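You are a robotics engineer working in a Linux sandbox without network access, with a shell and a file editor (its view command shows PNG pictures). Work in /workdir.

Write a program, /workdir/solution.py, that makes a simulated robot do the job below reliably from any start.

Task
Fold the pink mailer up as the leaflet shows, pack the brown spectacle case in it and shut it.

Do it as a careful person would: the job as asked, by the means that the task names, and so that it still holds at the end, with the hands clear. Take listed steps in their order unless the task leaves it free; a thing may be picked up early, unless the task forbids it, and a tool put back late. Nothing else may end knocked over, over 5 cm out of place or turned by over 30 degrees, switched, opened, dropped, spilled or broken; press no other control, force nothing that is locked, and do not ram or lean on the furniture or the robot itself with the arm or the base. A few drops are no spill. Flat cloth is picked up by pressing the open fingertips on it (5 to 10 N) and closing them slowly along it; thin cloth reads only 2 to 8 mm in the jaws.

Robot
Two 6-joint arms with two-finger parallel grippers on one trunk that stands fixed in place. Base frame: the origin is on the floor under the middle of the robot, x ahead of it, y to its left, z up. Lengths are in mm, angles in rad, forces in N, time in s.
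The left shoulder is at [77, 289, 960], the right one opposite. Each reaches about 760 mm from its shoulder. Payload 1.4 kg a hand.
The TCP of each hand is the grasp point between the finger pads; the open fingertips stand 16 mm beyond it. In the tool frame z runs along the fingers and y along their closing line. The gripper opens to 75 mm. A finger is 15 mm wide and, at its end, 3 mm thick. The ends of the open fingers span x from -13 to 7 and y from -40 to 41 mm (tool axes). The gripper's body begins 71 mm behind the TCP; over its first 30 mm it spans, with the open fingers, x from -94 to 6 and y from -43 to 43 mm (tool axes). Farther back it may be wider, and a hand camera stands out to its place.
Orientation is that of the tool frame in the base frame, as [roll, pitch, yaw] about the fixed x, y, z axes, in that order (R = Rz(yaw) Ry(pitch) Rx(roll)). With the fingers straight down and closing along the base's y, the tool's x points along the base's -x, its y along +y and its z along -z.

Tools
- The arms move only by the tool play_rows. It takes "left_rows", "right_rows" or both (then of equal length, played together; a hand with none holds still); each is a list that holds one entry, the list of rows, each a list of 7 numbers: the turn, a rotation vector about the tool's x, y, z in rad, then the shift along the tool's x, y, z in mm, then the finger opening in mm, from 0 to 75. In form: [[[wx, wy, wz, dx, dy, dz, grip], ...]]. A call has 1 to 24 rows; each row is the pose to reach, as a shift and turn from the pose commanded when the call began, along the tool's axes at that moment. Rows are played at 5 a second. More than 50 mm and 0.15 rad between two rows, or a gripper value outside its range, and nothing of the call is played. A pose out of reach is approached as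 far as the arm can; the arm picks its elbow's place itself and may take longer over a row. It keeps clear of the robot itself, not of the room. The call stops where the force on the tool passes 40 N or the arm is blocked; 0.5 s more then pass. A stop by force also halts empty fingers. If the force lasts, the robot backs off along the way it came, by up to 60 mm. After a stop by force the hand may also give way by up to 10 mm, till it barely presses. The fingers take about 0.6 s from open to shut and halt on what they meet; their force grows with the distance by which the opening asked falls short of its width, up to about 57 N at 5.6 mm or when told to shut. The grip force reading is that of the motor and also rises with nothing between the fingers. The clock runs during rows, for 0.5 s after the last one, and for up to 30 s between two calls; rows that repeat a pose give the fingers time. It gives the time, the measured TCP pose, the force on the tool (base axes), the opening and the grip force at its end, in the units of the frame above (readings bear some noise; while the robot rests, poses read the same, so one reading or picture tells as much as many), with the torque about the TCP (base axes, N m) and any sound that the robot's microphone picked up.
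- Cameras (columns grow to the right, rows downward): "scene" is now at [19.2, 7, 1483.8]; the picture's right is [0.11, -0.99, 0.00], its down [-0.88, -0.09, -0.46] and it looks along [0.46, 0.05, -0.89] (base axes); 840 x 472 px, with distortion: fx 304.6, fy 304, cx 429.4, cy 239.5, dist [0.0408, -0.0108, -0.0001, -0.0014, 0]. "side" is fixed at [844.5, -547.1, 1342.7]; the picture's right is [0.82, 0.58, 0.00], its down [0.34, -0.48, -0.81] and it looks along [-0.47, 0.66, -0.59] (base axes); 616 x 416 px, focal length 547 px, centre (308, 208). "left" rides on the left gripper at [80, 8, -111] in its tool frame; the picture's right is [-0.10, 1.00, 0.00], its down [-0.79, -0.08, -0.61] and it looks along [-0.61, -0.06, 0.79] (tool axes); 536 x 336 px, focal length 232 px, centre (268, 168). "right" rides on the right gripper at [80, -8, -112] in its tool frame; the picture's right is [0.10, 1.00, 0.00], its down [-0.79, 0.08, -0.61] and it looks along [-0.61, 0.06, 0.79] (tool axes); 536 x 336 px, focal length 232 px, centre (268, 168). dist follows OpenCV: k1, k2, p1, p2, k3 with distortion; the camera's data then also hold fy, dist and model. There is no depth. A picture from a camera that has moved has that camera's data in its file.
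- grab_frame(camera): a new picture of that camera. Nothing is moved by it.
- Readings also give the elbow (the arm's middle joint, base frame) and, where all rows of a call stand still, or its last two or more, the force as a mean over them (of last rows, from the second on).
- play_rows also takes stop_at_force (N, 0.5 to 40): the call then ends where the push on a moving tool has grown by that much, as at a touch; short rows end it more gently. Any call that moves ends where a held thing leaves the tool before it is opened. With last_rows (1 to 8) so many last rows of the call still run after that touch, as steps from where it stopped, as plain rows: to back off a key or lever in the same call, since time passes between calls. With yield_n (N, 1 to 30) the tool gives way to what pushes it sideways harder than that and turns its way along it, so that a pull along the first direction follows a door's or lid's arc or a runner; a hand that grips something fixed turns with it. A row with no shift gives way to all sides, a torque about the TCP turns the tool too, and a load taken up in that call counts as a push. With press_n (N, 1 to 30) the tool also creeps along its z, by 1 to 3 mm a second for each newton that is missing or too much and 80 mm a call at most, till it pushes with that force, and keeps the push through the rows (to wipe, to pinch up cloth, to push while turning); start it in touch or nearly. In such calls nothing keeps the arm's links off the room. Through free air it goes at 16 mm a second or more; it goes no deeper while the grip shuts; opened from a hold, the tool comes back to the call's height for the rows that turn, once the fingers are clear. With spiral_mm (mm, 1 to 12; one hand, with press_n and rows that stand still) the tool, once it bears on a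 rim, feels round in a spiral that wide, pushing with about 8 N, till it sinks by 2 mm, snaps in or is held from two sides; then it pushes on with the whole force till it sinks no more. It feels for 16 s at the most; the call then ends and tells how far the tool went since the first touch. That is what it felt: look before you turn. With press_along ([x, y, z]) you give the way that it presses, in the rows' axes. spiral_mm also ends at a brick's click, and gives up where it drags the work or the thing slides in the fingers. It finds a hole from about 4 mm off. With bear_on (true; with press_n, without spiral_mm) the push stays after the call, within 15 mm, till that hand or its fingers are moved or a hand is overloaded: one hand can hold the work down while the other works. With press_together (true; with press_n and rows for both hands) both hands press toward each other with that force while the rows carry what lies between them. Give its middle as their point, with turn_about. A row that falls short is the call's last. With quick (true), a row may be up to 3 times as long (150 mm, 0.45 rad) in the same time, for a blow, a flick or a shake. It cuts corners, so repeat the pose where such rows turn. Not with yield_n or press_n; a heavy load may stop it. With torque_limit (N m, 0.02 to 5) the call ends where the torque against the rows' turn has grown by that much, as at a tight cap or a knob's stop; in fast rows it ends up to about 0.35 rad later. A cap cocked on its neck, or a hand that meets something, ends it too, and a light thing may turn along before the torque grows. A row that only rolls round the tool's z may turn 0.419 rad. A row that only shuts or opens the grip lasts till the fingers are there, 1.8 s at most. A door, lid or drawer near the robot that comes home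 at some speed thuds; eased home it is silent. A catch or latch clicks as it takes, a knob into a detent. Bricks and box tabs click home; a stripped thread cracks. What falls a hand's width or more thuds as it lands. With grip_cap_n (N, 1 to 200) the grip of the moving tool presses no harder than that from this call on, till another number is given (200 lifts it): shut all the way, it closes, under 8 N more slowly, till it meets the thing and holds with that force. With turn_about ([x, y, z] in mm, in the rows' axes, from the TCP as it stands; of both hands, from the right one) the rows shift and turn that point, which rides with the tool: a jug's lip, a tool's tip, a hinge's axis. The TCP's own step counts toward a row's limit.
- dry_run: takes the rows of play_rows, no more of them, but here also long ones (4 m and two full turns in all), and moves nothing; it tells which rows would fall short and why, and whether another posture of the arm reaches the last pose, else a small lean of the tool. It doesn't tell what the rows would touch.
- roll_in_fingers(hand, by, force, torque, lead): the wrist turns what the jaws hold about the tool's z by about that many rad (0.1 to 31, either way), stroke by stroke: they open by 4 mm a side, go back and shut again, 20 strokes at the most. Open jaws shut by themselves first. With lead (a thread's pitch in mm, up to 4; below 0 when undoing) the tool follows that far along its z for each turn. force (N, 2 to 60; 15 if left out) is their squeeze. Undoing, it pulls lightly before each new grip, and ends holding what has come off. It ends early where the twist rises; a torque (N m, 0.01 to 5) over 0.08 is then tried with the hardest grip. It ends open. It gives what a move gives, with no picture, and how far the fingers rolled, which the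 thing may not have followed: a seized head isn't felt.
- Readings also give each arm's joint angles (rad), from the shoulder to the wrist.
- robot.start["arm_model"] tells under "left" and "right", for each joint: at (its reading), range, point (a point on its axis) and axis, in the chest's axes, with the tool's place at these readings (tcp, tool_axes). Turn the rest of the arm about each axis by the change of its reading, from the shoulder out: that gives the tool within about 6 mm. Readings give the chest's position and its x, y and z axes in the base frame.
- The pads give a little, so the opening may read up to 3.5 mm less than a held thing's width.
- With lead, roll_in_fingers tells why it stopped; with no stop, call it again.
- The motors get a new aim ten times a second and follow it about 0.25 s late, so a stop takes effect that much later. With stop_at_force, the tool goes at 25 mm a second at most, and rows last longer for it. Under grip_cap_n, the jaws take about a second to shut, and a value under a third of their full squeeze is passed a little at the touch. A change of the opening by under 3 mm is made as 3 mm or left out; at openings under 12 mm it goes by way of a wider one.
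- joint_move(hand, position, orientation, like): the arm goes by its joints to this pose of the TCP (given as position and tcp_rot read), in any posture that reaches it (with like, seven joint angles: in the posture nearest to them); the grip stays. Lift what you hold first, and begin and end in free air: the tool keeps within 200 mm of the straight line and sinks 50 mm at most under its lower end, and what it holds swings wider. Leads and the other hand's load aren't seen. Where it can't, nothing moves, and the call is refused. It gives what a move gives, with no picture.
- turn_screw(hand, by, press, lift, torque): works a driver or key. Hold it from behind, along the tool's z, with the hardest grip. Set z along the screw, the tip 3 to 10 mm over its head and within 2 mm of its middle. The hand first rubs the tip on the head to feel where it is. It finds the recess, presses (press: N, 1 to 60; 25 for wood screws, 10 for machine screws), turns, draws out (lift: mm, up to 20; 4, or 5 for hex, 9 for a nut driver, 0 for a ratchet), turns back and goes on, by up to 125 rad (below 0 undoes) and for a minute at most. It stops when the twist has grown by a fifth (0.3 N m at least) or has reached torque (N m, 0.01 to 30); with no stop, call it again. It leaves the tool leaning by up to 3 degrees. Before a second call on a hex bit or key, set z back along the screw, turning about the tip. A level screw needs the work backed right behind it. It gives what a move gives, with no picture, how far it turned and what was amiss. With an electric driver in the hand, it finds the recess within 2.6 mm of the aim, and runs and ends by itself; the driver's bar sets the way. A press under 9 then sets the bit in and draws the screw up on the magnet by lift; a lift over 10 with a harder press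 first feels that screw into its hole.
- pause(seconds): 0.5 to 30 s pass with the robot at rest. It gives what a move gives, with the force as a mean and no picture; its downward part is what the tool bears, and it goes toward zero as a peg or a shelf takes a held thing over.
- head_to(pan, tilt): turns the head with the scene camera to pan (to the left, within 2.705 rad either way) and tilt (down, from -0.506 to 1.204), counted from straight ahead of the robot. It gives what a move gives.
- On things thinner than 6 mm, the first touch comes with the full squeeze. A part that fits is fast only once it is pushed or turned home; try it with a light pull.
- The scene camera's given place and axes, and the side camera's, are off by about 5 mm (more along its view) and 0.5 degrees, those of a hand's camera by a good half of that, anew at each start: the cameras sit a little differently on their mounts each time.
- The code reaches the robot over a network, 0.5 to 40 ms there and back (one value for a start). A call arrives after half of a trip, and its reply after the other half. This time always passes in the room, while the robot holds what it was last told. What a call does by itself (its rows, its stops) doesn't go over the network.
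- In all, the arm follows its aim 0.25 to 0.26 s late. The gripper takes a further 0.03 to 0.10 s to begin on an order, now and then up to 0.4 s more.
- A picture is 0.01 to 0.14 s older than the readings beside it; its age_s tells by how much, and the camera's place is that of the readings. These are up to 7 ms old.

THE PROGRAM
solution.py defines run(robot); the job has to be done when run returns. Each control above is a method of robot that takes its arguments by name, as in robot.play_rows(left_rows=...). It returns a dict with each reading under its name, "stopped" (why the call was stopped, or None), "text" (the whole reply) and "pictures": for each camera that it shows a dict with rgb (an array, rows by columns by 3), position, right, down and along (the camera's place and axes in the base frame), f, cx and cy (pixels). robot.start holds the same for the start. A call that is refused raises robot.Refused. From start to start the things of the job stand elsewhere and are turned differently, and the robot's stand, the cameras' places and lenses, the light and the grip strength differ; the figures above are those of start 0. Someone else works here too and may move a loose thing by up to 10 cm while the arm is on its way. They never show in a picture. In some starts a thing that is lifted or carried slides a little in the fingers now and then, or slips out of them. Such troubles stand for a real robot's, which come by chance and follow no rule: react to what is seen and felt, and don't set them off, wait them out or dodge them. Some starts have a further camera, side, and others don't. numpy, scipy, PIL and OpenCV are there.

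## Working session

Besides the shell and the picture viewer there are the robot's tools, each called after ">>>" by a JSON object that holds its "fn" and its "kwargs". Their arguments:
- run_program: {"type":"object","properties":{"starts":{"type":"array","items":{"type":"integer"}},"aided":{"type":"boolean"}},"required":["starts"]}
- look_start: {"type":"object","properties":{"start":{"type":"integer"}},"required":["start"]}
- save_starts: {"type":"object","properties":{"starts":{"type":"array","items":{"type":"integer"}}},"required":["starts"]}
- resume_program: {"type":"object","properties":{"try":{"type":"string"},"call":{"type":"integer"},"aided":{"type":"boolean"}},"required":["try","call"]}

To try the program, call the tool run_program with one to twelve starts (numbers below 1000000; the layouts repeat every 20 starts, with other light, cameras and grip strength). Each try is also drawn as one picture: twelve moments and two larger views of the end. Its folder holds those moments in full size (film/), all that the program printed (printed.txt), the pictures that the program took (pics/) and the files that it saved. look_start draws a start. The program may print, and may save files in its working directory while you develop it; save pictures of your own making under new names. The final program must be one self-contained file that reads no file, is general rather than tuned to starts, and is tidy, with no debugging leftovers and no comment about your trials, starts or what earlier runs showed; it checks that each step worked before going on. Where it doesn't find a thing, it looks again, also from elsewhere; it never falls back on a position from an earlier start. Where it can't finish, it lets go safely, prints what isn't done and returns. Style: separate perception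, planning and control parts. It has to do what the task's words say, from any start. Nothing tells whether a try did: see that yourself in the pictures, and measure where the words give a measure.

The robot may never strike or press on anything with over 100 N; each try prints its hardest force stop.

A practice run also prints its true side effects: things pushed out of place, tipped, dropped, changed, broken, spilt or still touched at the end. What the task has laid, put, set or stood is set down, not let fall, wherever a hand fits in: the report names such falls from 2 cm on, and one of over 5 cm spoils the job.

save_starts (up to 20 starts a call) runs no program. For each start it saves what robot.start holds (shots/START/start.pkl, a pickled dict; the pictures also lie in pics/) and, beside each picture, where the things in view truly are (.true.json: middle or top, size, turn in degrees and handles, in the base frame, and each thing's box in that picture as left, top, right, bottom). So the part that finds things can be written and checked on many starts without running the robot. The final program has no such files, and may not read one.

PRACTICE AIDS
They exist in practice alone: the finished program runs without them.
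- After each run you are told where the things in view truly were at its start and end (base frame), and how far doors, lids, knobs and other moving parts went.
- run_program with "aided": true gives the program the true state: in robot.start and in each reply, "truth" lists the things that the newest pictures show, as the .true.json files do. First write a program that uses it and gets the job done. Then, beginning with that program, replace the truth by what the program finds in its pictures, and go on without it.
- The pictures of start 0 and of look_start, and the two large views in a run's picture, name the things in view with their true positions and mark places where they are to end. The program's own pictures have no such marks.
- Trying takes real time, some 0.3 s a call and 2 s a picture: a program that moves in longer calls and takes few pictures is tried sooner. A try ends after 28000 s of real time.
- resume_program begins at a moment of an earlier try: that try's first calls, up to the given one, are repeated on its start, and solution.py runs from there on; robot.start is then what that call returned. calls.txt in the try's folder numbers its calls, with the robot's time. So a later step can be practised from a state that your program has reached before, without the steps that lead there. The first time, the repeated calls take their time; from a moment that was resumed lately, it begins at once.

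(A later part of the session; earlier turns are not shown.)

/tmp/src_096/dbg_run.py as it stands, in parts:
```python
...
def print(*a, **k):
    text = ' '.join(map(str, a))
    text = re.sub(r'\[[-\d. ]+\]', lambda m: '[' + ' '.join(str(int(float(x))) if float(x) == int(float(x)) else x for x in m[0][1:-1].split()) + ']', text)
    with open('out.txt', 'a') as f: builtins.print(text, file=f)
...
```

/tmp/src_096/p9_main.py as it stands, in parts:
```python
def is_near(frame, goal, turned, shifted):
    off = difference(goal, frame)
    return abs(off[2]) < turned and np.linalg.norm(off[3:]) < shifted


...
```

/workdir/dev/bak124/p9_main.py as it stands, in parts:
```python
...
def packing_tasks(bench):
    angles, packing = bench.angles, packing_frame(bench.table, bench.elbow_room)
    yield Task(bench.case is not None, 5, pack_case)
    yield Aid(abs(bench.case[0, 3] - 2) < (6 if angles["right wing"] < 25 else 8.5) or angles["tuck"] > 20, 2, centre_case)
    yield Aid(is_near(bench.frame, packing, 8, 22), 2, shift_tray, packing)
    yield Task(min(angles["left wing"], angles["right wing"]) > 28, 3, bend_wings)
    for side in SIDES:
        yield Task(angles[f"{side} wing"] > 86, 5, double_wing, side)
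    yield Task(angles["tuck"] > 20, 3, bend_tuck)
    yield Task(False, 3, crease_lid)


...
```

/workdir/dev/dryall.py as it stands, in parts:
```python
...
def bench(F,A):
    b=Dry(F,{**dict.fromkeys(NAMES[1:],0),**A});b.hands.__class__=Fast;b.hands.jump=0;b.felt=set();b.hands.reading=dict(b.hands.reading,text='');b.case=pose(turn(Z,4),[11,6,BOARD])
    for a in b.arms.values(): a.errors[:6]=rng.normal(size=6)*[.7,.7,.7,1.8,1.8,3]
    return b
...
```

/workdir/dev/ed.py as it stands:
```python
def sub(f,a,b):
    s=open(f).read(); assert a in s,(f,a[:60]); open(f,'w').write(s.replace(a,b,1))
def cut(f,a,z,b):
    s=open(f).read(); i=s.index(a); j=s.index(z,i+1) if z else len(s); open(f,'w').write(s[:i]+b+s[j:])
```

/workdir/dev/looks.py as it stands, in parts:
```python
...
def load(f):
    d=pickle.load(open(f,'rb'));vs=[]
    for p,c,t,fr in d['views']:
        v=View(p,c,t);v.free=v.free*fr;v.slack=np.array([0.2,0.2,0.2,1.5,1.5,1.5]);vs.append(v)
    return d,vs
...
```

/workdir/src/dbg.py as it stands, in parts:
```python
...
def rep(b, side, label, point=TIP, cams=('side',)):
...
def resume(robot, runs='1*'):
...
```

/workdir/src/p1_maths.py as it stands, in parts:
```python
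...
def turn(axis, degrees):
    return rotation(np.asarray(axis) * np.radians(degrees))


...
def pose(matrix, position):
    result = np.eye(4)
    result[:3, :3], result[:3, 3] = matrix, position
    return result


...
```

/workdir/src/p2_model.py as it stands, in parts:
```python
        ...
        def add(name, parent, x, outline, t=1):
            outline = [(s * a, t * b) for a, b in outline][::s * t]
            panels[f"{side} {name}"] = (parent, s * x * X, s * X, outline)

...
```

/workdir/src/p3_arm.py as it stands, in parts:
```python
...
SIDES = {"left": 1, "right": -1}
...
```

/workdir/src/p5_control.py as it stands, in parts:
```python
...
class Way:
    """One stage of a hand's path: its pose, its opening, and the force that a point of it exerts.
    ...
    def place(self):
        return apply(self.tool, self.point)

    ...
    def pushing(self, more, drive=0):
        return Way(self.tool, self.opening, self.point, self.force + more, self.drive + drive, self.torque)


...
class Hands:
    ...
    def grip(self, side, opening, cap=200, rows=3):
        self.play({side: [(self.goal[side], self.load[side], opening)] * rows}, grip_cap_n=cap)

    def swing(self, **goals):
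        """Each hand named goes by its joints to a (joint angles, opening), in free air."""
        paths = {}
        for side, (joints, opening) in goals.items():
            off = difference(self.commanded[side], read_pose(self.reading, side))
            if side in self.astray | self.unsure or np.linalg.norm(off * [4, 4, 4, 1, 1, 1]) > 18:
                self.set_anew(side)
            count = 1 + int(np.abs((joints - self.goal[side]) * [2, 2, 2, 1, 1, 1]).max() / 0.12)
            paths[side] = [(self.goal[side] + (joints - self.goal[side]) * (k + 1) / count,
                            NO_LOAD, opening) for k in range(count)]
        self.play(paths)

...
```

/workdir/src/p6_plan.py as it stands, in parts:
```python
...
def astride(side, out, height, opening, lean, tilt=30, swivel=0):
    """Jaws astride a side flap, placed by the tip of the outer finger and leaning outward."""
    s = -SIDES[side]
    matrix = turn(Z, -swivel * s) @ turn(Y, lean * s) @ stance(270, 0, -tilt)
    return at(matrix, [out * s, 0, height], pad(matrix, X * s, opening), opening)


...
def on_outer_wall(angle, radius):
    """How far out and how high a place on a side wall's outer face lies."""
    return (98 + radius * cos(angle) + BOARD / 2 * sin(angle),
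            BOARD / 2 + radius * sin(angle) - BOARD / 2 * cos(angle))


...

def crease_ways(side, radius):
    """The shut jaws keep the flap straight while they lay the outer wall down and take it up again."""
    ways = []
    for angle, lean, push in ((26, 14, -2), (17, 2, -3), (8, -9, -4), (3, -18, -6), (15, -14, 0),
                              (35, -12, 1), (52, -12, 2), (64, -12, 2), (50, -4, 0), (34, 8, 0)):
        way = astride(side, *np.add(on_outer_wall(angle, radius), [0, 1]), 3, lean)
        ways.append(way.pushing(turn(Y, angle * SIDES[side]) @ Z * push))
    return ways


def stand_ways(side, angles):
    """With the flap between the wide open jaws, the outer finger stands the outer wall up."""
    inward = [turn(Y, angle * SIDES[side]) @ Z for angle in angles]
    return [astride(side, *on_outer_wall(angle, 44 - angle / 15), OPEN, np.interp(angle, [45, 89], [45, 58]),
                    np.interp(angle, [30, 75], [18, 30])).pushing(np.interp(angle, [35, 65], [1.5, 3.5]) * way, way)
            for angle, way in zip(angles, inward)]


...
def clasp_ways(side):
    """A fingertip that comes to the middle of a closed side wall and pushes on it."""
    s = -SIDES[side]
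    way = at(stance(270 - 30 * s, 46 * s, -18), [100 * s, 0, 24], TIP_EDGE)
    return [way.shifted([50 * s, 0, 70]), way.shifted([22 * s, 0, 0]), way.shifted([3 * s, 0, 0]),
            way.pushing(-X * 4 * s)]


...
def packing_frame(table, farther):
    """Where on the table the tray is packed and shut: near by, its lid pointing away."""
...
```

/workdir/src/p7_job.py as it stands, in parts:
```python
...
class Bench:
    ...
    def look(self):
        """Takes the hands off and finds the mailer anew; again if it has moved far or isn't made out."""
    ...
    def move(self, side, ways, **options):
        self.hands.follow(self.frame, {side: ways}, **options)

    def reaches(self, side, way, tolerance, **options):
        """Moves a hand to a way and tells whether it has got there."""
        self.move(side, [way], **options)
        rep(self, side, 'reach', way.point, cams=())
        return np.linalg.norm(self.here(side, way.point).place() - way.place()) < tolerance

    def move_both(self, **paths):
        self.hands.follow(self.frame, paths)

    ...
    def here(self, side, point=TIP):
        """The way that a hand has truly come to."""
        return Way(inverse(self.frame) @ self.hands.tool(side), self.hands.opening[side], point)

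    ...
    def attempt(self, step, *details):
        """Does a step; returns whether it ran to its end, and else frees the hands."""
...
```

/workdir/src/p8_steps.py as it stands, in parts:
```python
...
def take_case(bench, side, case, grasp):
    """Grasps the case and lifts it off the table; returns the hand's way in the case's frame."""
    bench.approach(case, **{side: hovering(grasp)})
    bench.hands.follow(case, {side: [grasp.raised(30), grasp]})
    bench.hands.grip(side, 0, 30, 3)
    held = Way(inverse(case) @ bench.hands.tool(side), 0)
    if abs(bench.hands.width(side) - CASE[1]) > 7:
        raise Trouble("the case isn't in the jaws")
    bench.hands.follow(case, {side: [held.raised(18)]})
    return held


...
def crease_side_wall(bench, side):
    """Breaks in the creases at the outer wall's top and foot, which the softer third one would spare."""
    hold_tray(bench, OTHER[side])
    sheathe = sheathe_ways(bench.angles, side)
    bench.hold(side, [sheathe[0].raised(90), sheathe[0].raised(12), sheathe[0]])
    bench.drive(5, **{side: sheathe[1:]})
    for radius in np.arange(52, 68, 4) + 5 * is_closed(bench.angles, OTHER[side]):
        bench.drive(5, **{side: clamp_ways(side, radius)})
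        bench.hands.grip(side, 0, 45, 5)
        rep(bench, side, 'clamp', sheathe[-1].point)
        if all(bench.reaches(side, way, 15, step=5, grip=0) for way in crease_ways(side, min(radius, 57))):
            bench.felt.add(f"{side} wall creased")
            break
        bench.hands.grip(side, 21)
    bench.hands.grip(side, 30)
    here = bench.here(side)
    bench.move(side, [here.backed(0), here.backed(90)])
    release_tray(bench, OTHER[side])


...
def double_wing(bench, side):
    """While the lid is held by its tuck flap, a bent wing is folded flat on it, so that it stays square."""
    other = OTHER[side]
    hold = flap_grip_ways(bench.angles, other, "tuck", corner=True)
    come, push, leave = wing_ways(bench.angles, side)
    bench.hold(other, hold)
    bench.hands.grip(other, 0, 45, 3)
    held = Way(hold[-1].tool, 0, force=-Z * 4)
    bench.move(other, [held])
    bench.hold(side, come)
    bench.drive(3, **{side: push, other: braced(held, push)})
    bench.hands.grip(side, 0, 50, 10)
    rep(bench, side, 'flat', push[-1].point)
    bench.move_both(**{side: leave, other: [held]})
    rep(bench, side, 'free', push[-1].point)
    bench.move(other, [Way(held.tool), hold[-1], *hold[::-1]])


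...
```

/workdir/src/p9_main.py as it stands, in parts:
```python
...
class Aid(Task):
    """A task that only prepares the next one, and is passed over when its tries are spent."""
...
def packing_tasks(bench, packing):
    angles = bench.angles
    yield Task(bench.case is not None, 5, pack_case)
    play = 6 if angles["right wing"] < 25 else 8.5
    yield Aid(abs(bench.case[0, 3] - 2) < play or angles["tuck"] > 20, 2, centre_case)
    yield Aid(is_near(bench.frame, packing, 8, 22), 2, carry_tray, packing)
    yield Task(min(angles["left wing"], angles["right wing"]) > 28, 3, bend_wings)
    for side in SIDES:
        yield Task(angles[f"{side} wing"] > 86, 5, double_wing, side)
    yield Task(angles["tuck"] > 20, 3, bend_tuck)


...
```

```bash
cd /workdir; grep -h '^carried' runs/131_start69/out.txt runs/131_start57/out.txt runs/131_start60/out.txt runs/131_start53/out.txt| cut -c1-100; ./brief 131 | grep 'carry tray' | cut -c1-70
```

```text
carried l tip [-102 3 23] err [1 -2 0] rot 0 f [-3 -2 1] w0/35N box [5 -1 18] 
carried r tip [98 3 24] err [-4 -3 0] rot 1 f [2 3 -2] w0/37N box [5 -1 18] 
carried l tip [-100 5 26] err [3 0 2] rot 1 f [-3 0 0] w0/33N box [4 0 19] lid=-4 tuck=1
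carried r tip [101 3 24] err [-2 -2 0] rot 1 f [3 2 -1] w0/40N box [4 0 19] 
carried l tip [-101 -1 26] err [2 -6 3] rot 1 f [-2 1 0] w0/30N box [2 -1 23] lid=-3
carried r tip [99 2 24] err [-3 -3 0] rot 1 f [3 3 -1] w0/40N box [2 -1 23] 
carried l tip [-101 3 25] err [2 -2 1] rot 1 f [-2 1 -1] w0/36N box [2 1 19] 
carried r tip [101 2 23] err [-2 -3 0] rot 1 f [3 2 -2] w0/40N box [2 1 19] 
carried l tip [-101 1 23] err [2 -4 -1] rot 1 f [-3 -1 2] w0/43N box [8 -1 12] 
carried r tip [103 8 22] err [1 3 -1] rot 0 f [3 1 -2] w0/42N box [8 -1 12] 
carried l tip [-101 3 23] err [1 -3 -1] rot 1 f [-3 -1 0] w0/42N box [5 -1 9] 
carried r tip [101 7 26] err [-2 2 2] rot 1 f [4 1 0] w0/42N box [5 -1 9] 
carried l tip [-100 5 25] err [2 0 1] rot 1 f [-3 -1 1] w0/44N box [6 -1 12] lid=2
carried r tip [102 5 23] err [-1 0 0] rot 1 f [4 2 -1] w0/44N box [6 -1 12] 
carried l tip [-101 6 24] err [2 1 1] rot 0 f [-4 0 1] w0/42N box [2 0 2] lid=2
carried r tip [103 2 21] err [0 -4 -2] rot 1 f [5 2 -1] w0/40N box [2 0 2] 
19@528 carry tray 1 401,-1,-86 [1 1 2]    
17@499 carry tray 1 407,0,-84 [3 0 9]    
20@560 carry tray 1 403,-1,-85 [2 1 5]    
18@514 carry tray 1 410,3,-79 [8 -3 12]    
19@524 carry tray 2 407,3,-81 [6 -2 9]    
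17@500 carry tray 1 410,4,-82 [4 1 11]    
18@532 carry tray 1 407,-1,-83 [4 1 9]    
17@497 carry tray 1 412,1,-82 [5 -1 14]    
18@505 carry tray 1 418,60,-79 [4 1 4]    
18@520 carry tray 1 418,1,-81 [6 0 20]    
19@527 carry tray 1 406,-1,-85 [2 1 8]    
18@514 carry tray 1 416,59,-78 [4 1 3]    
18@514 carry tray 1 442,109,-74 [6 0 18]    
21@562 carry tray 1 445,107,-76 [4 2 20]    
24@612 carry tray 1 447,109,-77 [3 0 23]    
25@622 carry tray 2 443,107,-77 [3 2 19]    
```

```bash
cd /workdir/src; python3 - <<'E'
exec(open('/workdir/dev/ed.py').read())
sub('p6_plan.py','way.pushing(-X * 4 * s)]','way.pushing(-X * 8 * s)]')
sub('p9_main.py','yield Aid(is_near(bench.frame, packing, 8, 22), 2, carry_tray, packing)','yield Aid(is_near(bench.frame, packing, 8, 22), 2, shift_tray, packing)')
sub('p5_control.py','''    def swing(self, **goals):''','''    def dwell(self, since, seconds):
        """Holds still till so long after a time; a crease that is held takes more of a set."""
        remaining = since + seconds - self.reading["clock"]
        if remaining >= 0.5:
            self.reading = self.robot.pause(seconds=float(remaining))

    def swing(self, **goals):''')
sub('p8_steps.py','''    bench.hands.grip(side, 0, 50, 10)
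''','''    begun = bench.hands.reading["clock"]
    bench.hands.grip(side, 0, 50, 2)
    bench.hands.dwell(begun, 3)
''')
E
cat > x_b.py <<'E'
def main(robot):
    b = resume(robot)
    P=packing_frame(b.table,0)
    for g in (P,P@pose(turn(Z,-10),[0,-35,0]),P):
        b.attempt(carry_tray, g); b.look()
    b.attempt(bend_wings); b.look()
    for s in SIDES: b.attempt(double_wing,s); b.look()
E
./mk x_b.py
```

```text
(no output)
```

>>> {"fn": "resume_program", "kwargs": {"try": "124_start46", "call": 505, "aided": true}}

```text
start 46: the program ran to its end; ended at 1075 s after 93 calls; force stops 0; side effects: none; picture: runs/132_start46/film.png
truly, at the start (base frame, mm): pink mailer middle [375.0, 155.0, 741.0], turned -53.0 degrees; brown spectacle case middle [625.0, 82.0, 756.0], turned -34.0 degrees; pink mailer inside top [379.0, 157.0, 743.0], turned -53.0 degrees; pink mailer left outer wall middle [301.0, 254.0, 741.0], turned to -0.0 degrees (shut 90.0, open 0.0); pink mailer left wall top middle [283.0, 277.0, 741.0], turned to 0.0 degrees (shut 90.0, open 0.0); pink mailer left inner wall middle [266.0, 300.0, 741.0], turned to 0.0 degrees (shut 90.0, open 0.0); pink mailer left front ear middle [239.0, 202.0, 741.0], turned to -0.0 degrees (shut 90.0, open 0.0); pink mailer left back ear middle [368.0, 299.0, 741.0], turned to 0.0 degrees (shut 90.0, open 0.0); pink mailer front wall middle [310.0, 106.0, 741.0], turned to 0.0 degrees (shut 90.0, open 0.0); pink mailer back wall middle [441.0, 204.0, 741.0], turned to -0.0 degrees (shut 90.0, open 0.0); pink mailer left lid wing middle [443.0, 338.0, 741.0], turned to 0.0 degrees (shut 90.0, open 0.0); pink mailer lid middle [505.0, 253.0, 741.0], turned to -0.0 degrees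 (shut 90.0, open 0.0); pink mailer right outer wall middle [450.0, 56.0, 741.0], turned to -0.0 degrees (shut 90.0, open 0.0); pink mailer right front ear middle [383.0, 11.0, 741.0], turned to -0.0 degrees (shut 90.0, open 0.0); pink mailer right back ear middle [512.0, 108.0, 741.0], turned to 0.0 degrees (shut 90.0, open 0.0); pink mailer right wall top middle [467.0, 33.0, 741.0], turned to 0.0 degrees (shut 90.0, open 0.0)
truly, at the end (base frame, mm): pink mailer middle [398.0, 56.0, 741.0], turned -83.0 degrees; brown spectacle case middle [407.0, 55.0, 759.0], turned 99.0 degrees; pink mailer inside top [402.0, 56.0, 743.0], turned -83.0 degrees; pink mailer left lid wing middle [425.0, 143.0, 849.0], turned to 101.0 degrees (shut 90.0, open 0.0); pink mailer right lid wing middle [445.0, -23.0, 849.0], turned to 100.7 degrees (shut 90.0, open 0.0); pink mailer tuck flap middle [451.0, 62.0, 924.0], turned to 1.3 degrees (shut 90.0, open 0.0); pink mailer right wall top middle [409.0, -39.0, 793.0], turned to 77.5 degrees (shut 90.0, open 0.0); pink mailer left wall top middle [386.0, 150.0, 793.0], turned to 89.3 degrees (shut 90.0, open 0.0); pink mailer lid middle [453.0, 62.0, 847.0], turned to 0.5 degrees (shut 90.0, open 0.0); pink mailer right inner wall middle [408.0, -35.0, 769.0], turned to 101.5 degrees (shut 90.0, open 0.0); pink mailer right outer wall middle [409.0, -42.0, 767.0], turned to 89.6 degrees (shut 90.0, open 0.0); pink mailer left outer wall middle [386.0, 154.0, 767.0], turned to 89.4 degrees (shut 90.0, open 0.0); pink mailer left inner wall middle [387.0, 146.0, 768.0], turned to 89.9 degrees (shut 90.0, open 0.0); pink mailer front wall middle [341.0, 49.0, 767.0], turned to 89.5 degrees (shut 90.0, open 0.0); pink mailer back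 wall middle [454.0, 62.0, 767.0], turned to 90.3 degrees (shut 90.0, open 0.0)
truly, parts that move: pink mailer left outer wall turns from 90 (shut) to 0 (open) degrees: -0 at the start, -0 to 90.5 on the way, 89.4 at the end; pink mailer left wall top turns from 90 (shut) to 0 (open) degrees: 0 at the start, 0 to 89.3 on the way, 89.3 at the end; pink mailer left inner wall turns from 90 (shut) to 0 (open) degrees: 0 at the start, 0 to 89.9 on the way, 89.9 at the end; pink mailer left front ear turns from 90 (shut) to 0 (open) degrees: -0 at the start, -0 to -0 on the way, -0 at the end; pink mailer left back ear turns from 90 (shut) to 0 (open) degrees: 0 at the start, 0 to 0 on the way, 0 at the end; pink mailer front wall turns from 90 (shut) to 0 (open) degrees: 0 at the start, 0 to 89.5 on the way, 89.5 at the end; pink mailer back wall turns from 90 (shut) to 0 (open) degrees: -0 at the start, -0 to 90.3 on the way, 90.3 at the end; pink mailer left lid wing turns from 90 (shut) to 0 (open) degrees: 0 at the start, 0 to 172 on the way, 101 at the end
```

```bash
cd /workdir; grep -E '^(LOOK|carried|flat|free|TROU)' runs/132*/out.txt | cut -c1-130; tail -8 runs/132*/calls.txt
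```

```text
carried l tip [-101 5 23] err [2 0 0] rot 0 f [-7 0 -1] w0/42N box [1 1 -2] 
carried r tip [99 0 21] err [-3 -5 -3] rot 1 f [6 2 -2] w0/39N box [1 1 -2] 
LOOK18 call 516 t924 at 412,59,-83 moved [0 1 -1] vs [0 0 1] 0.80 front=89 back=90 LO=89 LT=89 LI=90 LFE=90 LBE=90 RO=90 RT=78 RI=
carried l tip [-101 2 22] err [2 -3 -1] rot 1 f [-6 -1 -1] w0/42N box [1 1 1] 
carried r tip [101 4 23] err [-2 -1 0] rot 1 f [7 2 -2] w0/42N box [1 1 1] 
LOOK19 call 526 t945 at 380,54,-92 moved [1 1 2] vs [0 0 1] 0.82 front=89 back=90 LO=89 LT=89 LI=90 LFE=90 LBE=90 RO=90 RT=78 RI=1
carried l tip [-100 4 24] err [2 -1 1] rot 1 f [-6 1 -2] w0/40N box [-1 0 -2] 
carried r tip [98 3 26] err [-5 -2 2] rot 1 f [6 -3 0] w0/42N box [-1 0 -2] 
LOOK20 call 536 t966 at 411,61,-84 moved [-1 -1 -2] vs [0 -1 0] 0.85 front=89 back=90 LO=89 LT=89 LI=90 LFE=90 LBE=90 RO=90 RT=78 
free    l tip [-138 11 148] err [1 0 1] rot 0 f [0 1 0] w40/0N box [0 1 -2] 
LOOK21 call 550 t990 at 409,60,-83 moved [1 1 -2] vs [0 0 0] 0.83 front=89 back=90 LO=89 LT=89 LI=90 LFE=90 LBE=90 LW=41 RO=90 RT=
flat    l tip [-60 48 115] err [-3 0 -3] rot 1 f [-2 -4 0] w6/22N box [1 0 -1] LW=172 tuck=2
free    l tip [-138 27 157] err [-1 0 1] rot 0 f [0 1 -1] w66/0N box [1 0 -1] LW=101
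LOOK22 call 574 t1032 at 408,59,-82 moved [1 1 0] vs [0 0 1] 0.80 front=90 back=90 LO=89 LT=89 LI=90 LFE=90 LBE=90 LW=101 RO=90 RT
flat    r tip [60 46 116] err [3 -2 -2] rot 1 f [1 -2 -1] w6/22N box [0 0 -1] RW=172
free    r tip [138 27 154] err [1 1 -2] rot 0 f [-1 -2 -1] w66/0N box [0 0 -1] RW=101
LOOK23 call 598 t1075 at 406,59,-83 moved [0 0 -2] vs [0 0 -1] 0.81 front=90 back=90 LO=89 LT=89 LI=90 LFE=90 LBE=90 LW=101 RO=90 
591 1061.0 s play_rows
592 1066.8 s play_rows
593 1069.5 s play_rows
594 1072.9 s play_rows
595 1074.9 s play_rows
596 1074.9 s grab_frame
597 1075.0 s grab_frame
598 1075.0 s grab_frame
```

```bash
cd /workdir/src; grep -n 'reaches(' p[5-9]*.py; python3 - <<'E'
exec(open('/workdir/dev/ed.py').read())
cut('p5_control.py','    def dwell(','    def swing(','''    def dwell(self, seconds):
        """Holds still, so that a bent crease takes more of a set."""
        self.reading = self.robot.pause(seconds=seconds)

''')
cut('p8_steps.py','    begun = bench','    rep(bench, side, \'flat\'','''    bench.hands.grip(side, 2, rows=2)
    bench.hands.dwell(1.5)
''')
cut('p7_job.py','    def reaches(','    def move_both','''    def passes(self, side, ways, tolerance, **options):
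        """Moves a hand through ways for as long as it gets there; returns whether it came to the end."""
        for way in ways:
            self.move(side, [way], **options)
            rep(self, side, 'reach', way.point, cams=())
            if np.linalg.norm(self.here(side, way.point).place() - way.place()) > tolerance:
                return False
        return True

''')
cut('p8_steps.py','        if all(bench.reaches(','        bench.hands.grip(side, 21)','''        down, up = crease_ways(side, min(radius, 57))
        if bench.passes(side, down, 15, step=5, grip=0):
            bench.hands.dwell(8)
            if bench.passes(side, up, 15, step=5, grip=0):
                bench.felt.add(f"{side} wall creased")
                break
''')
cut('p6_plan.py','def crease_ways(','def stand_ways','''def crease_ways(side, radius):
    """The shut jaws keep the flap straight while they lay the outer wall down and take it up again."""
    def way(angle, lean, push):
        held = astride(side, *np.add(on_outer_wall(angle, radius), [0, 1]), 3, lean)
        return held.pushing(turn(Y, angle * SIDES[side]) @ Z * push)

    down = ((26, 14, -2), (17, 2, -3), (8, -9, -4), (3, -20, -6))
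    up = ((15, -14, 0), (35, -12, 1), (52, -12, 2), (64, -12, 2), (50, -4, 0), (34, 8, 0))
    return [way(*key) for key in down], [way(*key) for key in up]


''')
sub('p8_steps.py','''    bench.hands.grip(side, 0, 30, 3)
    bench.move(side, [Way(bench.here(side).tool, 0, force=-Z * 10)])''','''    bench.hands.grip(side, 0, 20, 3)
    bench.move(side, [Way(bench.here(side).tool, 0, force=-Z * 10)])''')
E
cat p4_vision.py | head -260
```

```text
p7_job.py:137:    def reaches(self, side, way, tolerance, **options):
p8_steps.py:262:        if all(bench.reaches(side, way, 15, step=5, grip=0) for way in crease_ways(side, min(radius, 57))):

# ------------------------------------------------------------------ perception


def image_of(picture, points):
    """The pixels at which points in the camera's frame show."""
    depth = np.maximum(points[..., 2], 1)
    x, y = points[..., 0] / depth, points[..., 1] / depth
    if "dist" in picture:
        k1, k2, p1, p2 = picture["dist"][:4]
        r2 = np.minimum(x * x + y * y, 4)
        gain = 1 + k1 * r2 + k2 * r2 * r2
        x, y = (x * gain + 2 * p1 * x * y + p2 * (r2 + 2 * x * x),
                y * gain + p1 * (r2 + 2 * y * y) + 2 * p2 * x * y)
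    return np.stack([picture["cx"] + picture["f"] * x,
                     picture["cy"] + picture.get("fy", picture["f"]) * y], -1) - 0.5


class View:
    """One picture with its camera."""

    def __init__(self, picture, camera, table_colour=None):
        self.picture, self.camera, self.slack = picture, camera, np.full(6, 1e-3)
        self.rgb = cv2.GaussianBlur(picture["rgb"].astype(np.float32), (0, 0), 0.7) + 4
        self.chroma = np.log(self.rgb[..., [0, 2]] / self.rgb[..., [1]])
        self.free = np.ones(self.rgb.shape[:2], np.uint8)
        self.glare = np.clip((self.rgb - 250) / 6, 0, 1)
        self.table_colour = self.find_table_colour() if table_colour is None else table_colour
        red, blue = np.moveaxis(self.chroma - self.table_colour, -1, 0)
        self.red, self.blue = red, blue
        ruddy = (red + 0.6 * blue) / 0.28
        pink = np.minimum(ruddy * (1 + self.glare[..., 0]), (blue + 0.05) / 0.08)
        self.pink = np.clip(pink - self.glare[..., 1], 0, 1).astype(np.float32)
        self.brown = (red > 0.24) & (ruddy > 0.55) & (blue < -0.05)
        self.tint = 0.7 * self.rgb @ [1, -np.exp(self.table_colour).sum(), 1]
        dull = (ruddy < 0.45) & (cv2.blur(blue - red, (5, 5)) < 0.36)
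        self.grey = dull & (blue > 0.06)
        dark = dull & (self.rgb[..., 1] < (0.35 + 0.3 * self.grey) * np.percentile(self.rgb[..., 1], 90))
        dark = cv2.morphologyEx(dark.astype(np.uint8), cv2.MORPH_OPEN, np.ones((5, 5)))
        self.free[cv2.dilate(dark, np.ones((3, 3))) > 0] = 0

    def project(self, points):
        return image_of(self.picture, apply(inverse(self.camera), points))

    def hide(self, points):
        """Leaves out the part of the picture that the hull of the points covers."""
        local = apply(inverse(self.camera), points)
        local = local[local[:, 2] > 10]
        if len(local) > 2:
            hull = cv2.convexHull(np.round(image_of(self.picture, local)).astype(np.int32))
            cv2.fillConvexPoly(self.free, hull, 0)
            cv2.polylines(self.free, [hull], True, 0, 7)

    @staticmethod
    def sample(image, pixels, outside=0.0):
        return map_coordinates(image, [pixels[..., 1], pixels[..., 0]], order=1, cval=outside)

    def from_above(self, image, height=0.0):
        """The image as a map of the table, one cell for each point of GRID."""
        return self.sample(image.astype(np.float32), self.project(GRID + Z * height))

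    def find_table_colour(self):
        green = self.from_above(self.rgb[..., 1])
        lit = (green > 0.6 * np.percentile(green[green > 0], 90)) & (self.from_above(self.glare[..., 0]) == 0)
        colours = np.stack([self.from_above(self.chroma[..., k])[lit] for k in (0, 1)], -1)
        colours = colours[np.abs(colours - [0.06, -0.14]).max(1) < 0.16]
        return np.median(colours, 0)


CELL = 4.0
GRID = np.stack(np.meshgrid(np.arange(-100, 1000, CELL), np.arange(-560, 700, CELL), [TABLE_Z],
                            indexing="ij"), -1)[:, :, 0]


def cell_of(points):
    return (points[..., :2] - GRID[0, 0, :2]) / CELL


def find_blank(view, yaws=range(-180, 180, 3)):
    """Matches the flat blank's shape on the table: its frame and the share of it that is seen."""
    pink = view.from_above(view.pink * view.free, BOARD)
    bare = view.from_above((np.hypot(view.red, view.blue) < 0.1) & (view.rgb[..., 1] > 70)
                           & (view.free > 0), BOARD)
    span = np.arange(-BLANK_REACH - 20, BLANK_REACH + 21, CELL)
    around = np.stack(np.meshgrid(span, span, [0], indexing="ij"), -1)[:, :, 0]
    best = (-np.inf, None)
    for yaw in yaws:
        inside = (panel_at(around @ turn(Z, yaw)) >= 0).astype(np.float32)
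        ring = cv2.dilate(inside, np.ones((11, 11))) - inside
        score = (cv2.filter2D(pink, -1, inside - ring, borderType=cv2.BORDER_CONSTANT)
                 - cv2.filter2D(bare, -1, inside, borderType=cv2.BORDER_CONSTANT)) / inside.sum()
        if score.max() > best[0]:
            x, y, _ = GRID[np.unravel_index(score.argmax(), score.shape)]
            best = (score.max(), on_table(x, y, yaw))
    return best[1], best[0]


class Outline:
    """The mailer's edges that a view should show, for a guess at its frame and angles."""

    def __init__(self, view, frame, angles):
        poses = panel_poses(angles)
        eye = apply(inverse(frame), view.camera[:3, 3])
        facing = np.sign([apply(inverse(p), eye)[2] for p in poses])
        flat = EDGE_POINT + Z * BOARD / 2 * facing[EDGE_PANEL, None]

        def place(points):
            return place_points(poses, EDGE_PANEL, points)

        def show(points):
            return view.project(apply(frame, place(points)))

        pixels = show(flat)
        along = show(flat + 0.5 * np.cross(Z, EDGE_NORMAL)) - pixels
        normals = along[:, ::-1] * [1, -1] / (np.linalg.norm(along, axis=1)[:, None] + 1e-9)
        spread = ((show(flat + 0.5 * EDGE_NORMAL) - pixels) * normals).sum(1) * 2
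        normals *= np.sign(spread)[:, None]
        mm_a_pixel = 1 / np.maximum(np.abs(spread), 0.02)[:, None]
        ahead = apply(inverse(view.camera) @ frame, place(flat))[:, 2] > 20
        seen = (ahead & (np.abs(spread) > 0.1) & (view.sample(view.free, pixels) > 0)
                & (first_hit(poses, eye, place(flat - EDGE_NORMAL)) == EDGE_PANEL))
        behind = np.maximum(*[first_hit(poses, eye, place(flat + EDGE_NORMAL * (1 + k * mm_a_pixel)))
                              for k in (1, 3)])
        self.panel, self.flat, self.behind = EDGE_PANEL[seen], flat[seen], behind[seen]
        self.pixels, self.normals = pixels[seen], normals[seen]


def place_points(poses, panels, points):
    return np.einsum("nij,nj->ni", poses[panels, :3, :3], points) + poses[panels, :3, 3]


def find_pink_rims(view, pixels, normals, reach):
    """Along each normal, the step from pink to something else: whether found, and how far off."""
    steps = np.arange(-reach - 3, reach + 3.1, 0.5)
    line = pixels[:, None] + normals[:, None] * steps[:, None]
    pink, free = view.sample(view.pink, line), view.sample(view.free, line)
    tint = view.sample(view.tint, line)
    inner, outer = (pink[:, :-12] + pink[:, 2:-10]) / 2, (pink[:, 12:] + pink[:, 10:-2]) / 2
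    usable = (inner > 0.65) & (outer < 0.45) & (free[:, :-12] > 0) & (free[:, 12:] > 0)
    fall = np.maximum(tint[:, 5:-7] - tint[:, 7:-5], 0) * usable
    offsets = steps[6:-6]
    best = (fall * np.exp(-0.5 * (offsets / reach) ** 2)).argmax(1)
    fall = np.maximum(tint[:, 5:-7] - tint[:, 7:-5], 0) * (np.abs(offsets - offsets[best, None]) <= 2)
    found = usable[np.arange(len(best)), best] & (fall.max(1) > 2.5)
    return found, (fall ** 2 * offsets).sum(1) / ((fall ** 2).sum(1) + 1e-9)


class Fit:
    """Lays the mailer's outline on one or more views.

    spread is how far its frame may be off (turns, then shifts, in its own axes);
    loose names the angles to fit as well, each with how far it may be off.
    """

    def __init__(self, views, frame, angles, spread, loose=None, reaches=(16, 8, 4, 2.5)):
        self.views, self.start, self.guess, self.loose = views, frame, angles, loose or {}
        spread = np.concatenate([spread, list(self.loose.values())] + [v.slack for v in views])
        self.x = np.zeros(len(spread))
        self.place()
        for reach in reaches:
            matches = [self.match(k, reach) for k in range(len(views))]
            for _ in range(4):
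                parts = [self.misses(k, *match[:4]) for k, match in enumerate(matches)]
                miss, slopes = (np.concatenate(part) for part in zip(*parts))
                weighted = slopes.T / (max(reach / 4, 1.0) ** 2 + (2 * miss) ** 2)
                self.information = weighted @ slopes
                self.x -= np.linalg.solve(self.information + np.diag(spread ** -2.0),
                                          weighted @ miss + self.x / spread ** 2)
                self.place()
        self.share = (np.abs(miss) < 1.2).sum() / max(sum(match[4] for match in matches), 50)
        self.doubt = np.sqrt(np.diag(np.linalg.inv(self.information + np.diag(spread ** -2.0))))

    def place(self):
        frame, folds, cameras = np.split(self.x, [6, 6 + len(self.loose)])
        self.frame = self.start @ nudge(frame)
        self.angles = {**self.guess, **{name: self.guess.get(name, 0) + change
                                        for name, change in zip(self.loose, folds)}}
        self.poses = panel_poses(self.angles)
        self.cameras = [view.camera @ nudge(change)
                        for view, change in zip(self.views, cameras.reshape(-1, 6))]

    def match(self, k, reach):
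        """The outline's points that are found in a view, where, and how many were sought."""
        view = self.views[k]
        outline = Outline(view, view.camera @ inverse(self.cameras[k]) @ self.frame, self.angles)
        rim = np.flatnonzero(outline.behind < 0)
        found, offsets = find_pink_rims(view, outline.pixels[rim], outline.normals[rim], reach)
        use = rim[found]
        goals = outline.pixels[use] + outline.normals[use] * offsets[found, None]
        return outline.panel[use], outline.flat[use], goals, outline.normals[use], len(rim)

    def misses(self, k, panels, flat, goals, normals):
        """By how many pixels the matched points are off, and how that changes with the fit."""
        def off(points):
            return ((image_of(self.views[k].picture, points) - goals) * normals).sum(1)

        def twist(points, gradient):
            return np.c_[np.radians(np.cross(points, gradient)), gradient]

        points, seen_from = place_points(self.poses, panels, flat), inverse(self.cameras[k]) @ self.frame
        local = apply(seen_from, points)
        gradient = np.stack([off(local + 0.1 * e) - off(local) for e in (X, Y, Z)], -1) / 0.1
        slopes = np.zeros((len(points), len(self.x)))
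        slopes[:, :6] = twist(points, gradient @ seen_from[:3, :3])
        creases, axes = crease_lines(self.poses)
        for column, j in enumerate(map(NAMES.index, self.loose), 6):
            slopes[:, column] = CARRIES[j, panels] * np.radians(
                np.cross(points - creases[j], slopes[:, 3:6]) @ axes[j])
        first = 6 + len(self.loose) + 6 * k
        slopes[:, first:first + 6] = -twist(local, gradient)
        return off(local), slopes


CORNERS = [np.c_[panel[3], np.zeros(len(panel[3]))] for panel in PANELS.values()]
CORNER_POINT = np.vstack(CORNERS)
CORNER_PANEL = np.repeat(range(len(CORNERS)), [len(corners) for corners in CORNERS])


class Canvas:
    """What speaks for and against the mailer and its edges at each pixel of a view."""

    def __init__(self, view):
        self.view, self.camera = view, view.camera
        brown = cv2.dilate((cv2.blur(view.brown.astype(np.float32), (5, 5)) > 0.5).astype(np.uint8), np.ones((5, 5)))
        known = (view.free > 0) & (brown == 0)
        self.region = (np.clip(4 * view.pink - 2.2, -1, 1) * (known & ~view.grey) * 0.08).astype(np.float32)
        light = np.log(view.rgb[..., 1] + 20)
        steps = np.array([np.hypot(np.roll(light, -1, k) - light, 0.2 * (np.roll(view.pink, -1, k) - view.pink))
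                          for k in (0, 1)])
        usual = cv2.blur(np.hypot(*steps), (9, 9)) + 0.012
        steps = np.array([cv2.GaussianBlur(np.minimum(step / usual, 2), (0, 0), 1.2) for step in steps])
        self.edges = ((2.4 * steps - 1.3) * known).astype(np.float32)

    def facets(self, poses, panels):
        """For each panel its corners' pixels, and its nearness as a linear function of the pixel."""
        result = []
        for index in panels:
            points = apply(inverse(self.camera) @ poses[index], CORNERS[index])
            pixels = image_of(self.view.picture, points)
            terms = np.c_[pixels, np.ones(len(pixels))]
            result.append((index, pixels, np.linalg.solve(terms.T @ terms + 1e-4 * np.eye(3), terms.T @ (1 / points[:, 2]))))
        return result

    @staticmethod
    def paint(labels, nearness, corner, facets):
        for index, pixels, (across, down, level) in facets:
            (left, top), (right, bottom) = np.clip([pixels.min(0) - corner, pixels.max(0) - corner + 2],
                                                   0, labels.shape[::-1]).astype(int)
            if right > left and bottom > top:
                inside = np.zeros((bottom - top, right - left), np.uint8)
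                cv2.fillPoly(inside, [np.round((pixels - corner - [left, top]) * 8).astype(np.int32)], 1, shift=3)
                near = (across * (np.arange(left, right) + corner[0])
                        + (down * (np.arange(top, bottom) + corner[1]) + level)[:, None])
                shown = (inside > 0) & (near > nearness[top:bottom, left:right])
                np.copyto(labels[top:bottom, left:right], index + 1, where=shown, casting="unsafe")
                np.copyto(nearness[top:bottom, left:right], near, where=shown, casting="unsafe")
        return labels, nearness

    def scores(self, guesses, moving):
        """How well each of several sets of panel poses suits the view; they differ in the moving panels."""
```

```bash
cd /workdir/src; sed -n '260,510p' p4_vision.py; cat p1_maths.py
```

```text
        """How well each of several sets of panel poses suits the view; they differ in the moving panels."""
        facets = [self.facets(poses, np.flatnonzero(moving)) for poses in guesses]
        pixels = np.vstack([facet[1] for guess in facets for facet in guess])
        (left, top), (right, bottom) = np.clip([pixels.min(0) - 2, pixels.max(0) + 3], 0, self.region.shape[::-1]).astype(int)
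        region, (down, across) = self.region[top:bottom, left:right], self.edges[:, top:bottom, left:right]
        region, down, across = region.ravel(), down[:-1].ravel(), across[:, :-1].ravel()
        shape = (bottom - top, right - left)
        still = self.paint(np.zeros(shape, np.uint8), np.zeros(shape, np.float32), (left, top),
                           self.facets(guesses[0], np.flatnonzero(~moving)))
        scores = []
        for guess in facets:
            labels = self.paint(still[0].copy(), still[1].copy(), (left, top), guess)[0]
            scores.append(region @ (labels > 0).ravel() + down @ (labels[1:] != labels[:-1]).ravel()
                          + across @ (labels[:, 1:] != labels[:, :-1]).ravel())
        return np.array(scores)


def surface_points():
    """Evenly spread points of the flat blank, and their panels."""
    span = np.arange(-BLANK_REACH, BLANK_REACH, CELL) + 1
    points = np.array(list(product(span, span, [0])))
    panels = panel_at(points)
    return points[panels >= 0], panels[panels >= 0]


SURFACE_POINT, SURFACE_PANEL = surface_points()


def sweep_table(canvases, angles, yaws, layer=25):
    """The frame, anywhere on the table, at which the mailer's low parts show most pink in all views."""
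    points = place_points(panel_poses(angles), SURFACE_PANEL, SURFACE_POINT)
    levels = np.round(points[:, 2] / layer)
    maps = {level: sum(canvas.view.from_above(np.minimum(canvas.region, 2 * canvas.region), level * layer)
                       for canvas in canvases) for level in np.unique(levels[levels < 3])}
    best = (-np.inf, None)
    for yaw in yaws:
        cells, score = np.round((points @ turn(Z, yaw).T)[:, :2] / CELL).astype(int), 0
        for level, pink in maps.items():
            size = np.abs(cells[levels == level]).max(0)
            shape = np.zeros(2 * size + 1, np.float32)
            np.add.at(shape, tuple((cells[levels == level] + size).T), 1)
            score = score + cv2.filter2D(pink, -1, shape, borderType=cv2.BORDER_CONSTANT)
        if score.max() > best[0]:
            best = (score.max(), on_table(*GRID[np.unravel_index(score.argmax(), score.shape)][:2], yaw))
    return best[1]


def fold_options(angles, wide):
    """List after list of other values for some of the angles, each made from their latest values."""
    def span(name, step, low, high, reach):
        values = np.arange(low, high + 1, step) if wide else angles[name] + np.linspace(-reach, reach, 13)
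        return [{name: value} for value in values]

    if "back" not in locked(angles):
        if wide:
            yield [{"back": back, "lid": lid} for back in range(0, 106, 7) for lid in (0, 20)]
        for reach in (8, 3) if wide else (3,):
            for a, b in ((1, 0), (2, -2.6)):
                yield [{"back": angles["back"] + a * d, "lid": angles["lid"] + b * d}
                       for d in np.linspace(-reach, reach, 11)]
    elif wide:
        yield [{"lid": lid, "tuck": tuck} for lid in range(-10, 91, 5) for tuck in range(0, 97, 16)]
    yield span("lid", 2, -14, 92, 3)
    yield span("front", 3, 0, 120, 6)
    yield span("tuck", 4, -12, 112, 8)
    for side in SIDES:
        if wide:
            yield [roll(side, outer, bend) for outer in range(0, 81, 8) for bend in range(0, 121, 12)]
        for reach in (12, 6) if wide else (6,):
            for a, b in ((1, 0), (1, -2), (0, 1)):
                yield [roll(side, angles[f"{side} outer"] + a * d, bend_of(angles, side) + b * d)
                       for d in np.linspace(-reach, reach, 9)]
        yield span(f"{side} wing", 4, -12, 112, 8)
        for ear in ("front ear", "back ear"):
            yield span(f"{side} {ear}", 4, -72, 150, 8)


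class Shape:
    """The mailer's frame and angles that suit the views best, sought from a guess at both."""

    def __init__(self, canvases, frame, angles):
        self.canvases, self.frame, self.former, self.angles = canvases, frame, angles, dict(angles)
        self.fit(12, {}, (16, 8, 4, 2.5))
        for wide in (True, True, False):
            for options in fold_options(self.angles, wide):
                self.choose(options)
            loose = {name: 4 for name in self.angles if name not in locked(self.angles)}
            fit = self.fit(6, loose, (8, 4, 2.5) if wide else (4, 2.5))
        self.score, self.share = self.scores([self.angles], CARRIES[0])[0], fit.share
        self.scanned, self.angles = self.angles, fit.angles

    def fit(self, shift, loose, reaches):
        fit = Fit([canvas.view for canvas in self.canvases], self.frame, self.angles,
                  [0.01, 0.01, shift / 3, shift, shift, 0.01], loose, reaches)
        self.frame = fit.frame
        for canvas, camera in zip(self.canvases, fit.cameras):
            canvas.camera = camera
        return fit

    def scores(self, guesses, moving):
        poses = [self.frame @ panel_poses(angles) for angles in guesses]
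        changes = np.array([[angles[name] - was for name, was in self.former.items()] for angles in guesses])
        sunk = [TABLE_Z - place_points(each, CORNER_PANEL, CORNER_POINT)[:, 2].min() for each in poses]
        return (sum(canvas.scores(poses, moving) for canvas in self.canvases)
                - 2 * np.log1p((changes / 8) ** 2).sum(1) - 10 * np.maximum(sunk, 0))

    def choose(self, options):
        guesses = [{**self.angles, **option} for option in [{}, *options]]
        guesses = np.unique([list({**guess, **locked(guess)}.values()) for guess in guesses], axis=0)
        moving = CARRIES[1:][np.ptp(guesses, axis=0) > 0].any(0)
        guesses = [dict(zip(self.angles, guess)) for guess in guesses]
        self.angles.update(guesses[self.scores(guesses, moving).argmax() if moving.any() else 0])


def find_mailer(views, frame, angles):
    """The mailer's shape where it was thought to be, or elsewhere if it suits the views better there."""
    canvases = [Canvas(view) for view in views]
    best = Shape(canvases, frame, angles)
    if best.share < 0.7 or not is_near(best.frame, frame, 4, 10):
        elsewhere = sweep_table(canvases, angles, heading(frame) + np.arange(-48, 49, 6))
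        if not is_near(elsewhere, best.frame, 7, 15):
            best = max(best, Shape(canvases, elsewhere, angles), key=lambda shape: shape.score)
        best = max(best, Shape(canvases, best.frame, angles), key=lambda shape: shape.score)
    return best


def find_table(view, frame):
    """A map of how far inside the table's top each point of GRID lies."""
    green = view.from_above(view.rgb[..., 1])
    bare = view.from_above(np.hypot(view.red, view.blue) < 0.09) > 0.5
    covered = view.from_above((view.pink > 0.3) | (view.red > 0.25)) > 0.5
    top = (bare & (green > 0.55 * np.percentile(green[bare], 80))) | covered
    top = cv2.morphologyEx(top.astype(np.uint8), cv2.MORPH_CLOSE, np.ones((4, 4)))
    labels = cv2.connectedComponents(cv2.morphologyEx(top, cv2.MORPH_OPEN, np.ones((9, 9))))[1]
    top = binary_fill_holes(labels == labels[tuple(cell_of(frame[:3, 3]).astype(int))])
    return distance_transform_edt(top) * CELL


def least_margin(table, points):
    return map_coordinates(table, cell_of(points).T, order=1).min()


def case_hull():
    """Points on the spectacle case, whose edges are rounded."""
    ball = [(cos(a) * cos(b), sin(a) * cos(b), sin(b))
            for a in range(0, 360, 30) for b in range(-90, 91, 30)]
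    return np.array([Z * CASE[2] / 2 + np.sign(np.round(p, 3) + 1e-4) * (CASE / 2 - 11)
                     + np.multiply(p, 11) for p in ball])


CASE_HULL = case_hull()
COMPASS = np.array([(cos(a), sin(a)) for a in range(0, 360, 10)])


def find_case(view, near=None):
    """The spectacle case's frame on the table, fitted to a brown patch; None if none fits."""
    brown = (view.brown & (view.free > 0)).astype(np.uint8)
    brown = cv2.morphologyEx(brown, cv2.MORPH_CLOSE, np.ones((5, 5)))
    count, labels = cv2.connectedComponents(brown)
    cells = view.sample(labels, np.round(view.project(GRID + Z * CASE[2] / 2)))
    best = (np.inf, None)
    for label in range(1, count):
        spots = GRID[cells == label][:, :2]
        if not 0.6 < len(spots) * CELL ** 2 / (CASE[0] * CASE[1]) < 3:
            continue
        if near is not None and np.linalg.norm(spots.mean(0) - near[:2]) > 200:
            continue
        extent = (np.argwhere(labels == label)[:, ::-1] @ COMPASS.T).max(0)

        def misses(x):
            return (view.project(apply(on_table(*x), CASE_HULL)) @ COMPASS.T).max(0) - extent

        along = np.linalg.svd(spots - spots.mean(0), full_matrices=False)[2][0]
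        x = least_squares(misses, [*spots.mean(0), bearing(along)], loss="soft_l1").x
        scale = np.linalg.norm(on_table(*x)[:3, 3] - view.camera[:3, 3]) / view.picture["f"]
        miss = np.abs(misses(x)).mean() * scale
        if miss < min(best[0], 7):
            best = (miss, on_table(*x))
    return best[1]


def find_packed_case(views, frame):
    """The case's pose in the tray's frame, though the walls hide parts of it; None if it isn't there."""
    def placed(x):
        return pose(turn(Z, x[2]), [x[0], x[1], BOARD])

    extents = {}
    for view in views:
        tray = view.project(apply(frame, list(product((-90, 90), (-55, 55), (0, 52)))))
        inside = cv2.fillConvexPoly(0 * view.free, cv2.convexHull(np.round(tray).astype(np.int32)), 1)
        pixels = np.argwhere(cv2.blur(1.0 * inside * view.brown, (7, 7)) > 0.5)[:, ::-1]
        if len(pixels) > 100:
            extents[view] = (pixels @ COMPASS.T).max(0)

    def misses(x):
        hull = apply(frame @ placed(x), CASE_HULL)
        hidden = np.concatenate([(view.project(hull) @ COMPASS.T).max(0) - extent for view, extent in extents.items()])
        return np.minimum(hidden, 0.5 * np.log1p(np.abs(hidden)))

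    return placed(least_squares(misses, [0, 0, 0], loss="soft_l1").x) if len(extents) > 1 else None


def find_apexes(arm, pictures):
    """The pixels at which the open fingers' dark tips end in the hand's own pictures."""
    grey = np.median([picture["rgb"].mean(-1) for picture in pictures], 0)
    steps = np.stack(np.meshgrid(*[np.arange(-14, 14.1, 0.25)] * 2), -1)
    apexes = []
    for guess in image_of(pictures[0], apply(inverse(arm.mount), APEXES)):
        patch = View.sample(grey, guess + steps)
        dark = steps[patch < np.percentile(patch, [3, 70]).mean()]
        top = dark[dark[:, 1] < dark[:, 1].min() + 1.5]
        apexes.append(guess + [top[:, 0].mean(), top[:, 1].min()])
    return np.array(apexes)


class Sighting:
    """The flat blank as a hand's camera saw it."""

    def __init__(self, joints, view, fit):
        self.joints, self.picture = joints, view.picture
        self.blank = inverse(view.camera) @ fit.frame
        doubt = (4 * np.linalg.inv(fit.information[:6, :6] + 1e-6 * np.eye(6))
                 + np.diag([0.15] * 3 + [0.7] * 3) ** 2)
        self.weight = np.linalg.cholesky(np.linalg.inv(doubt)).T


def calibrate(arms, sightings, frame):
    """Finds both arms' errors from their sightings of the blank, and returns its frame."""
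    apexes = {side: find_apexes(arm, [s.picture for s in sightings[side]])
              for side, arm in arms.items()}

    def misses(x):
        now, result = frame @ nudge(np.r_[0, 0, x[:3], 0]), [x[:3] / [3, 10, 10]]
        for (side, arm), errors in zip(arms.items(), x[3:].reshape(2, -1)):
            arm.errors = errors
            tips = image_of(sightings[side][0].picture, apply(inverse(arm.true_mount()), APEXES))
            result += [errors / arm.ERROR_SPREAD, (tips - apexes[side]).ravel() / 0.5]
            result += [s.weight @ difference(s.blank, inverse(arm.true_camera(s.joints)) @ now)
                       for s in sightings[side]]
        return np.concatenate(result)

    guess = np.zeros(3 + 2 * len(Arm.ERROR_SPREAD))
    best = least_squares(misses, guess, loss="soft_l1", f_scale=2, max_nfev=15).x
    return frame @ nudge(np.r_[0, 0, best[:3], 0]), np.sqrt(np.mean(misses(best) ** 2))


"""Fold a roll-end mailer, pack a spectacle case in it and shut it, with two arms.

Lengths are in mm, forces in N; angles are in degrees, but for the joints (rad).
The mailer's frame has its origin on the table under the middle of the base,
x toward the mailer's right, y toward its lid and z up.
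"""
import re
from collections import Counter
from itertools import product

import cv2
import numpy as np
from scipy.ndimage import binary_fill_holes, distance_transform_edt, map_coordinates
from scipy.optimize import least_squares
from scipy.spatial.transform import Rotation

# ------------------------------------------------------------------ maths

X, Y, Z = np.eye(3)


def unit(v):
    v = np.asarray(v, float)
    return v / np.linalg.norm(v)


def cos(degrees):
    return np.cos(np.radians(degrees))


def sin(degrees):
    return np.sin(np.radians(degrees))


def rotation(vector):
    """The matrix of a rotation vector in rad."""
    return cv2.Rodrigues(np.asarray(vector, float))[0]


def turn(axis, degrees):
    return rotation(np.asarray(axis) * np.radians(degrees))


def rotation_vector(matrix):
    return Rotation.from_matrix(matrix).as_rotvec()


def pose(matrix, position):
    result = np.eye(4)
    result[:3, :3], result[:3, 3] = matrix, position
    return result


def inverse(frame):
    return pose(frame[:3, :3].T, -frame[:3, :3].T @ frame[:3, 3])


def apply(frame, points):
    return np.asarray(points, float) @ frame[:3, :3].T + frame[:3, 3]


def nudge(change):
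    """The pose for a turn (three values in degrees) and a shift (three values)."""
    return pose(rotation(np.radians(change[:3])), change[3:6])


def difference(a, b):
    """The nudge that leads from pose a to pose b."""
    step = inverse(a) @ b
    return np.r_[np.degrees(rotation_vector(step[:3, :3])), step[:3, 3]]


def between(a, b, share):
    return a @ nudge(difference(a, b) * share)


def is_near(frame, goal, turned, shifted):
    off = difference(goal, frame)
    return abs(off[2]) < turned and np.linalg.norm(off[3:]) < shifted


def bearing(vector):
    return np.degrees(np.arctan2(vector[1], vector[0]))


def heading(frame):
    return bearing(frame[:3, 0])


def wrap(degrees):
    return (degrees + 180) % 360 - 180
```

```bash
cd /workdir; ls shots | tr '\n' ' '; ls -d runs/*start24; python3 - <<'E'
import pickle,glob,numpy as np
R=[]
for f in glob.glob('/workdir/shots/*/start.pkl'):
    s=pickle.load(open(f,'rb'))
    for c in ('left','right','scene'):
        g=s['pictures'][c]['rgb'];R.append((round(float((g[...,1]>=250).mean()),2),round(float((g[...,0]>=250).mean()),2),f.split('/')[-2],c))
print(sorted(R,reverse=True)[:16])
E
ls runs/*start24/pics | head -30 | tr '\n' ' '
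```

```text
0 1 10 11 12 13 14 15 16 17 18 19 2 22 23 26 27 3 4 40 41 42 43 44 45 46 47 48 49 5 50 51 52 53 54 55 56 57 58 59 6 7 8 9 runs/106_start24
[(0.13, 0.14, '51', 'right'), (0.06, 0.11, '46', 'right'), (0.04, 0.08, '55', 'scene'), (0.04, 0.01, '5', 'right'), (0.03, 0.15, '26', 'right'), (0.03, 0.06, '52', 'right'), (0.03, 0.05, '18', 'scene'), (0.03, 0.03, '1', 'scene'), (0.02, 0.21, '23', 'left'), (0.02, 0.06, '9', 'right'), (0.02, 0.04, '8', 'scene'), (0.02, 0.04, '53', 'scene'), (0.02, 0.04, '15', 'scene'), (0.02, 0.03, '58', 'scene'), (0.02, 0.03, '51', 'scene'), (0.02, 0.03, '4', 'scene')]
000_left.json 000_left.png 000_right.json 000_right.png 000_scene.json 000_scene.png 000_side.json 000_side.png 002_scene.json 002_scene.png 004_left.json 004_left.png 007_left.json 007_left.png 009_left.json 009_left.png 011_left.json 011_left.png 014_left.json 014_left.png 016_left.json 016_left.png 019_left.json 019_left.png 021_left.json 021_left.png 027_right.json 027_right.png 029_right.json 029_right.png 
```

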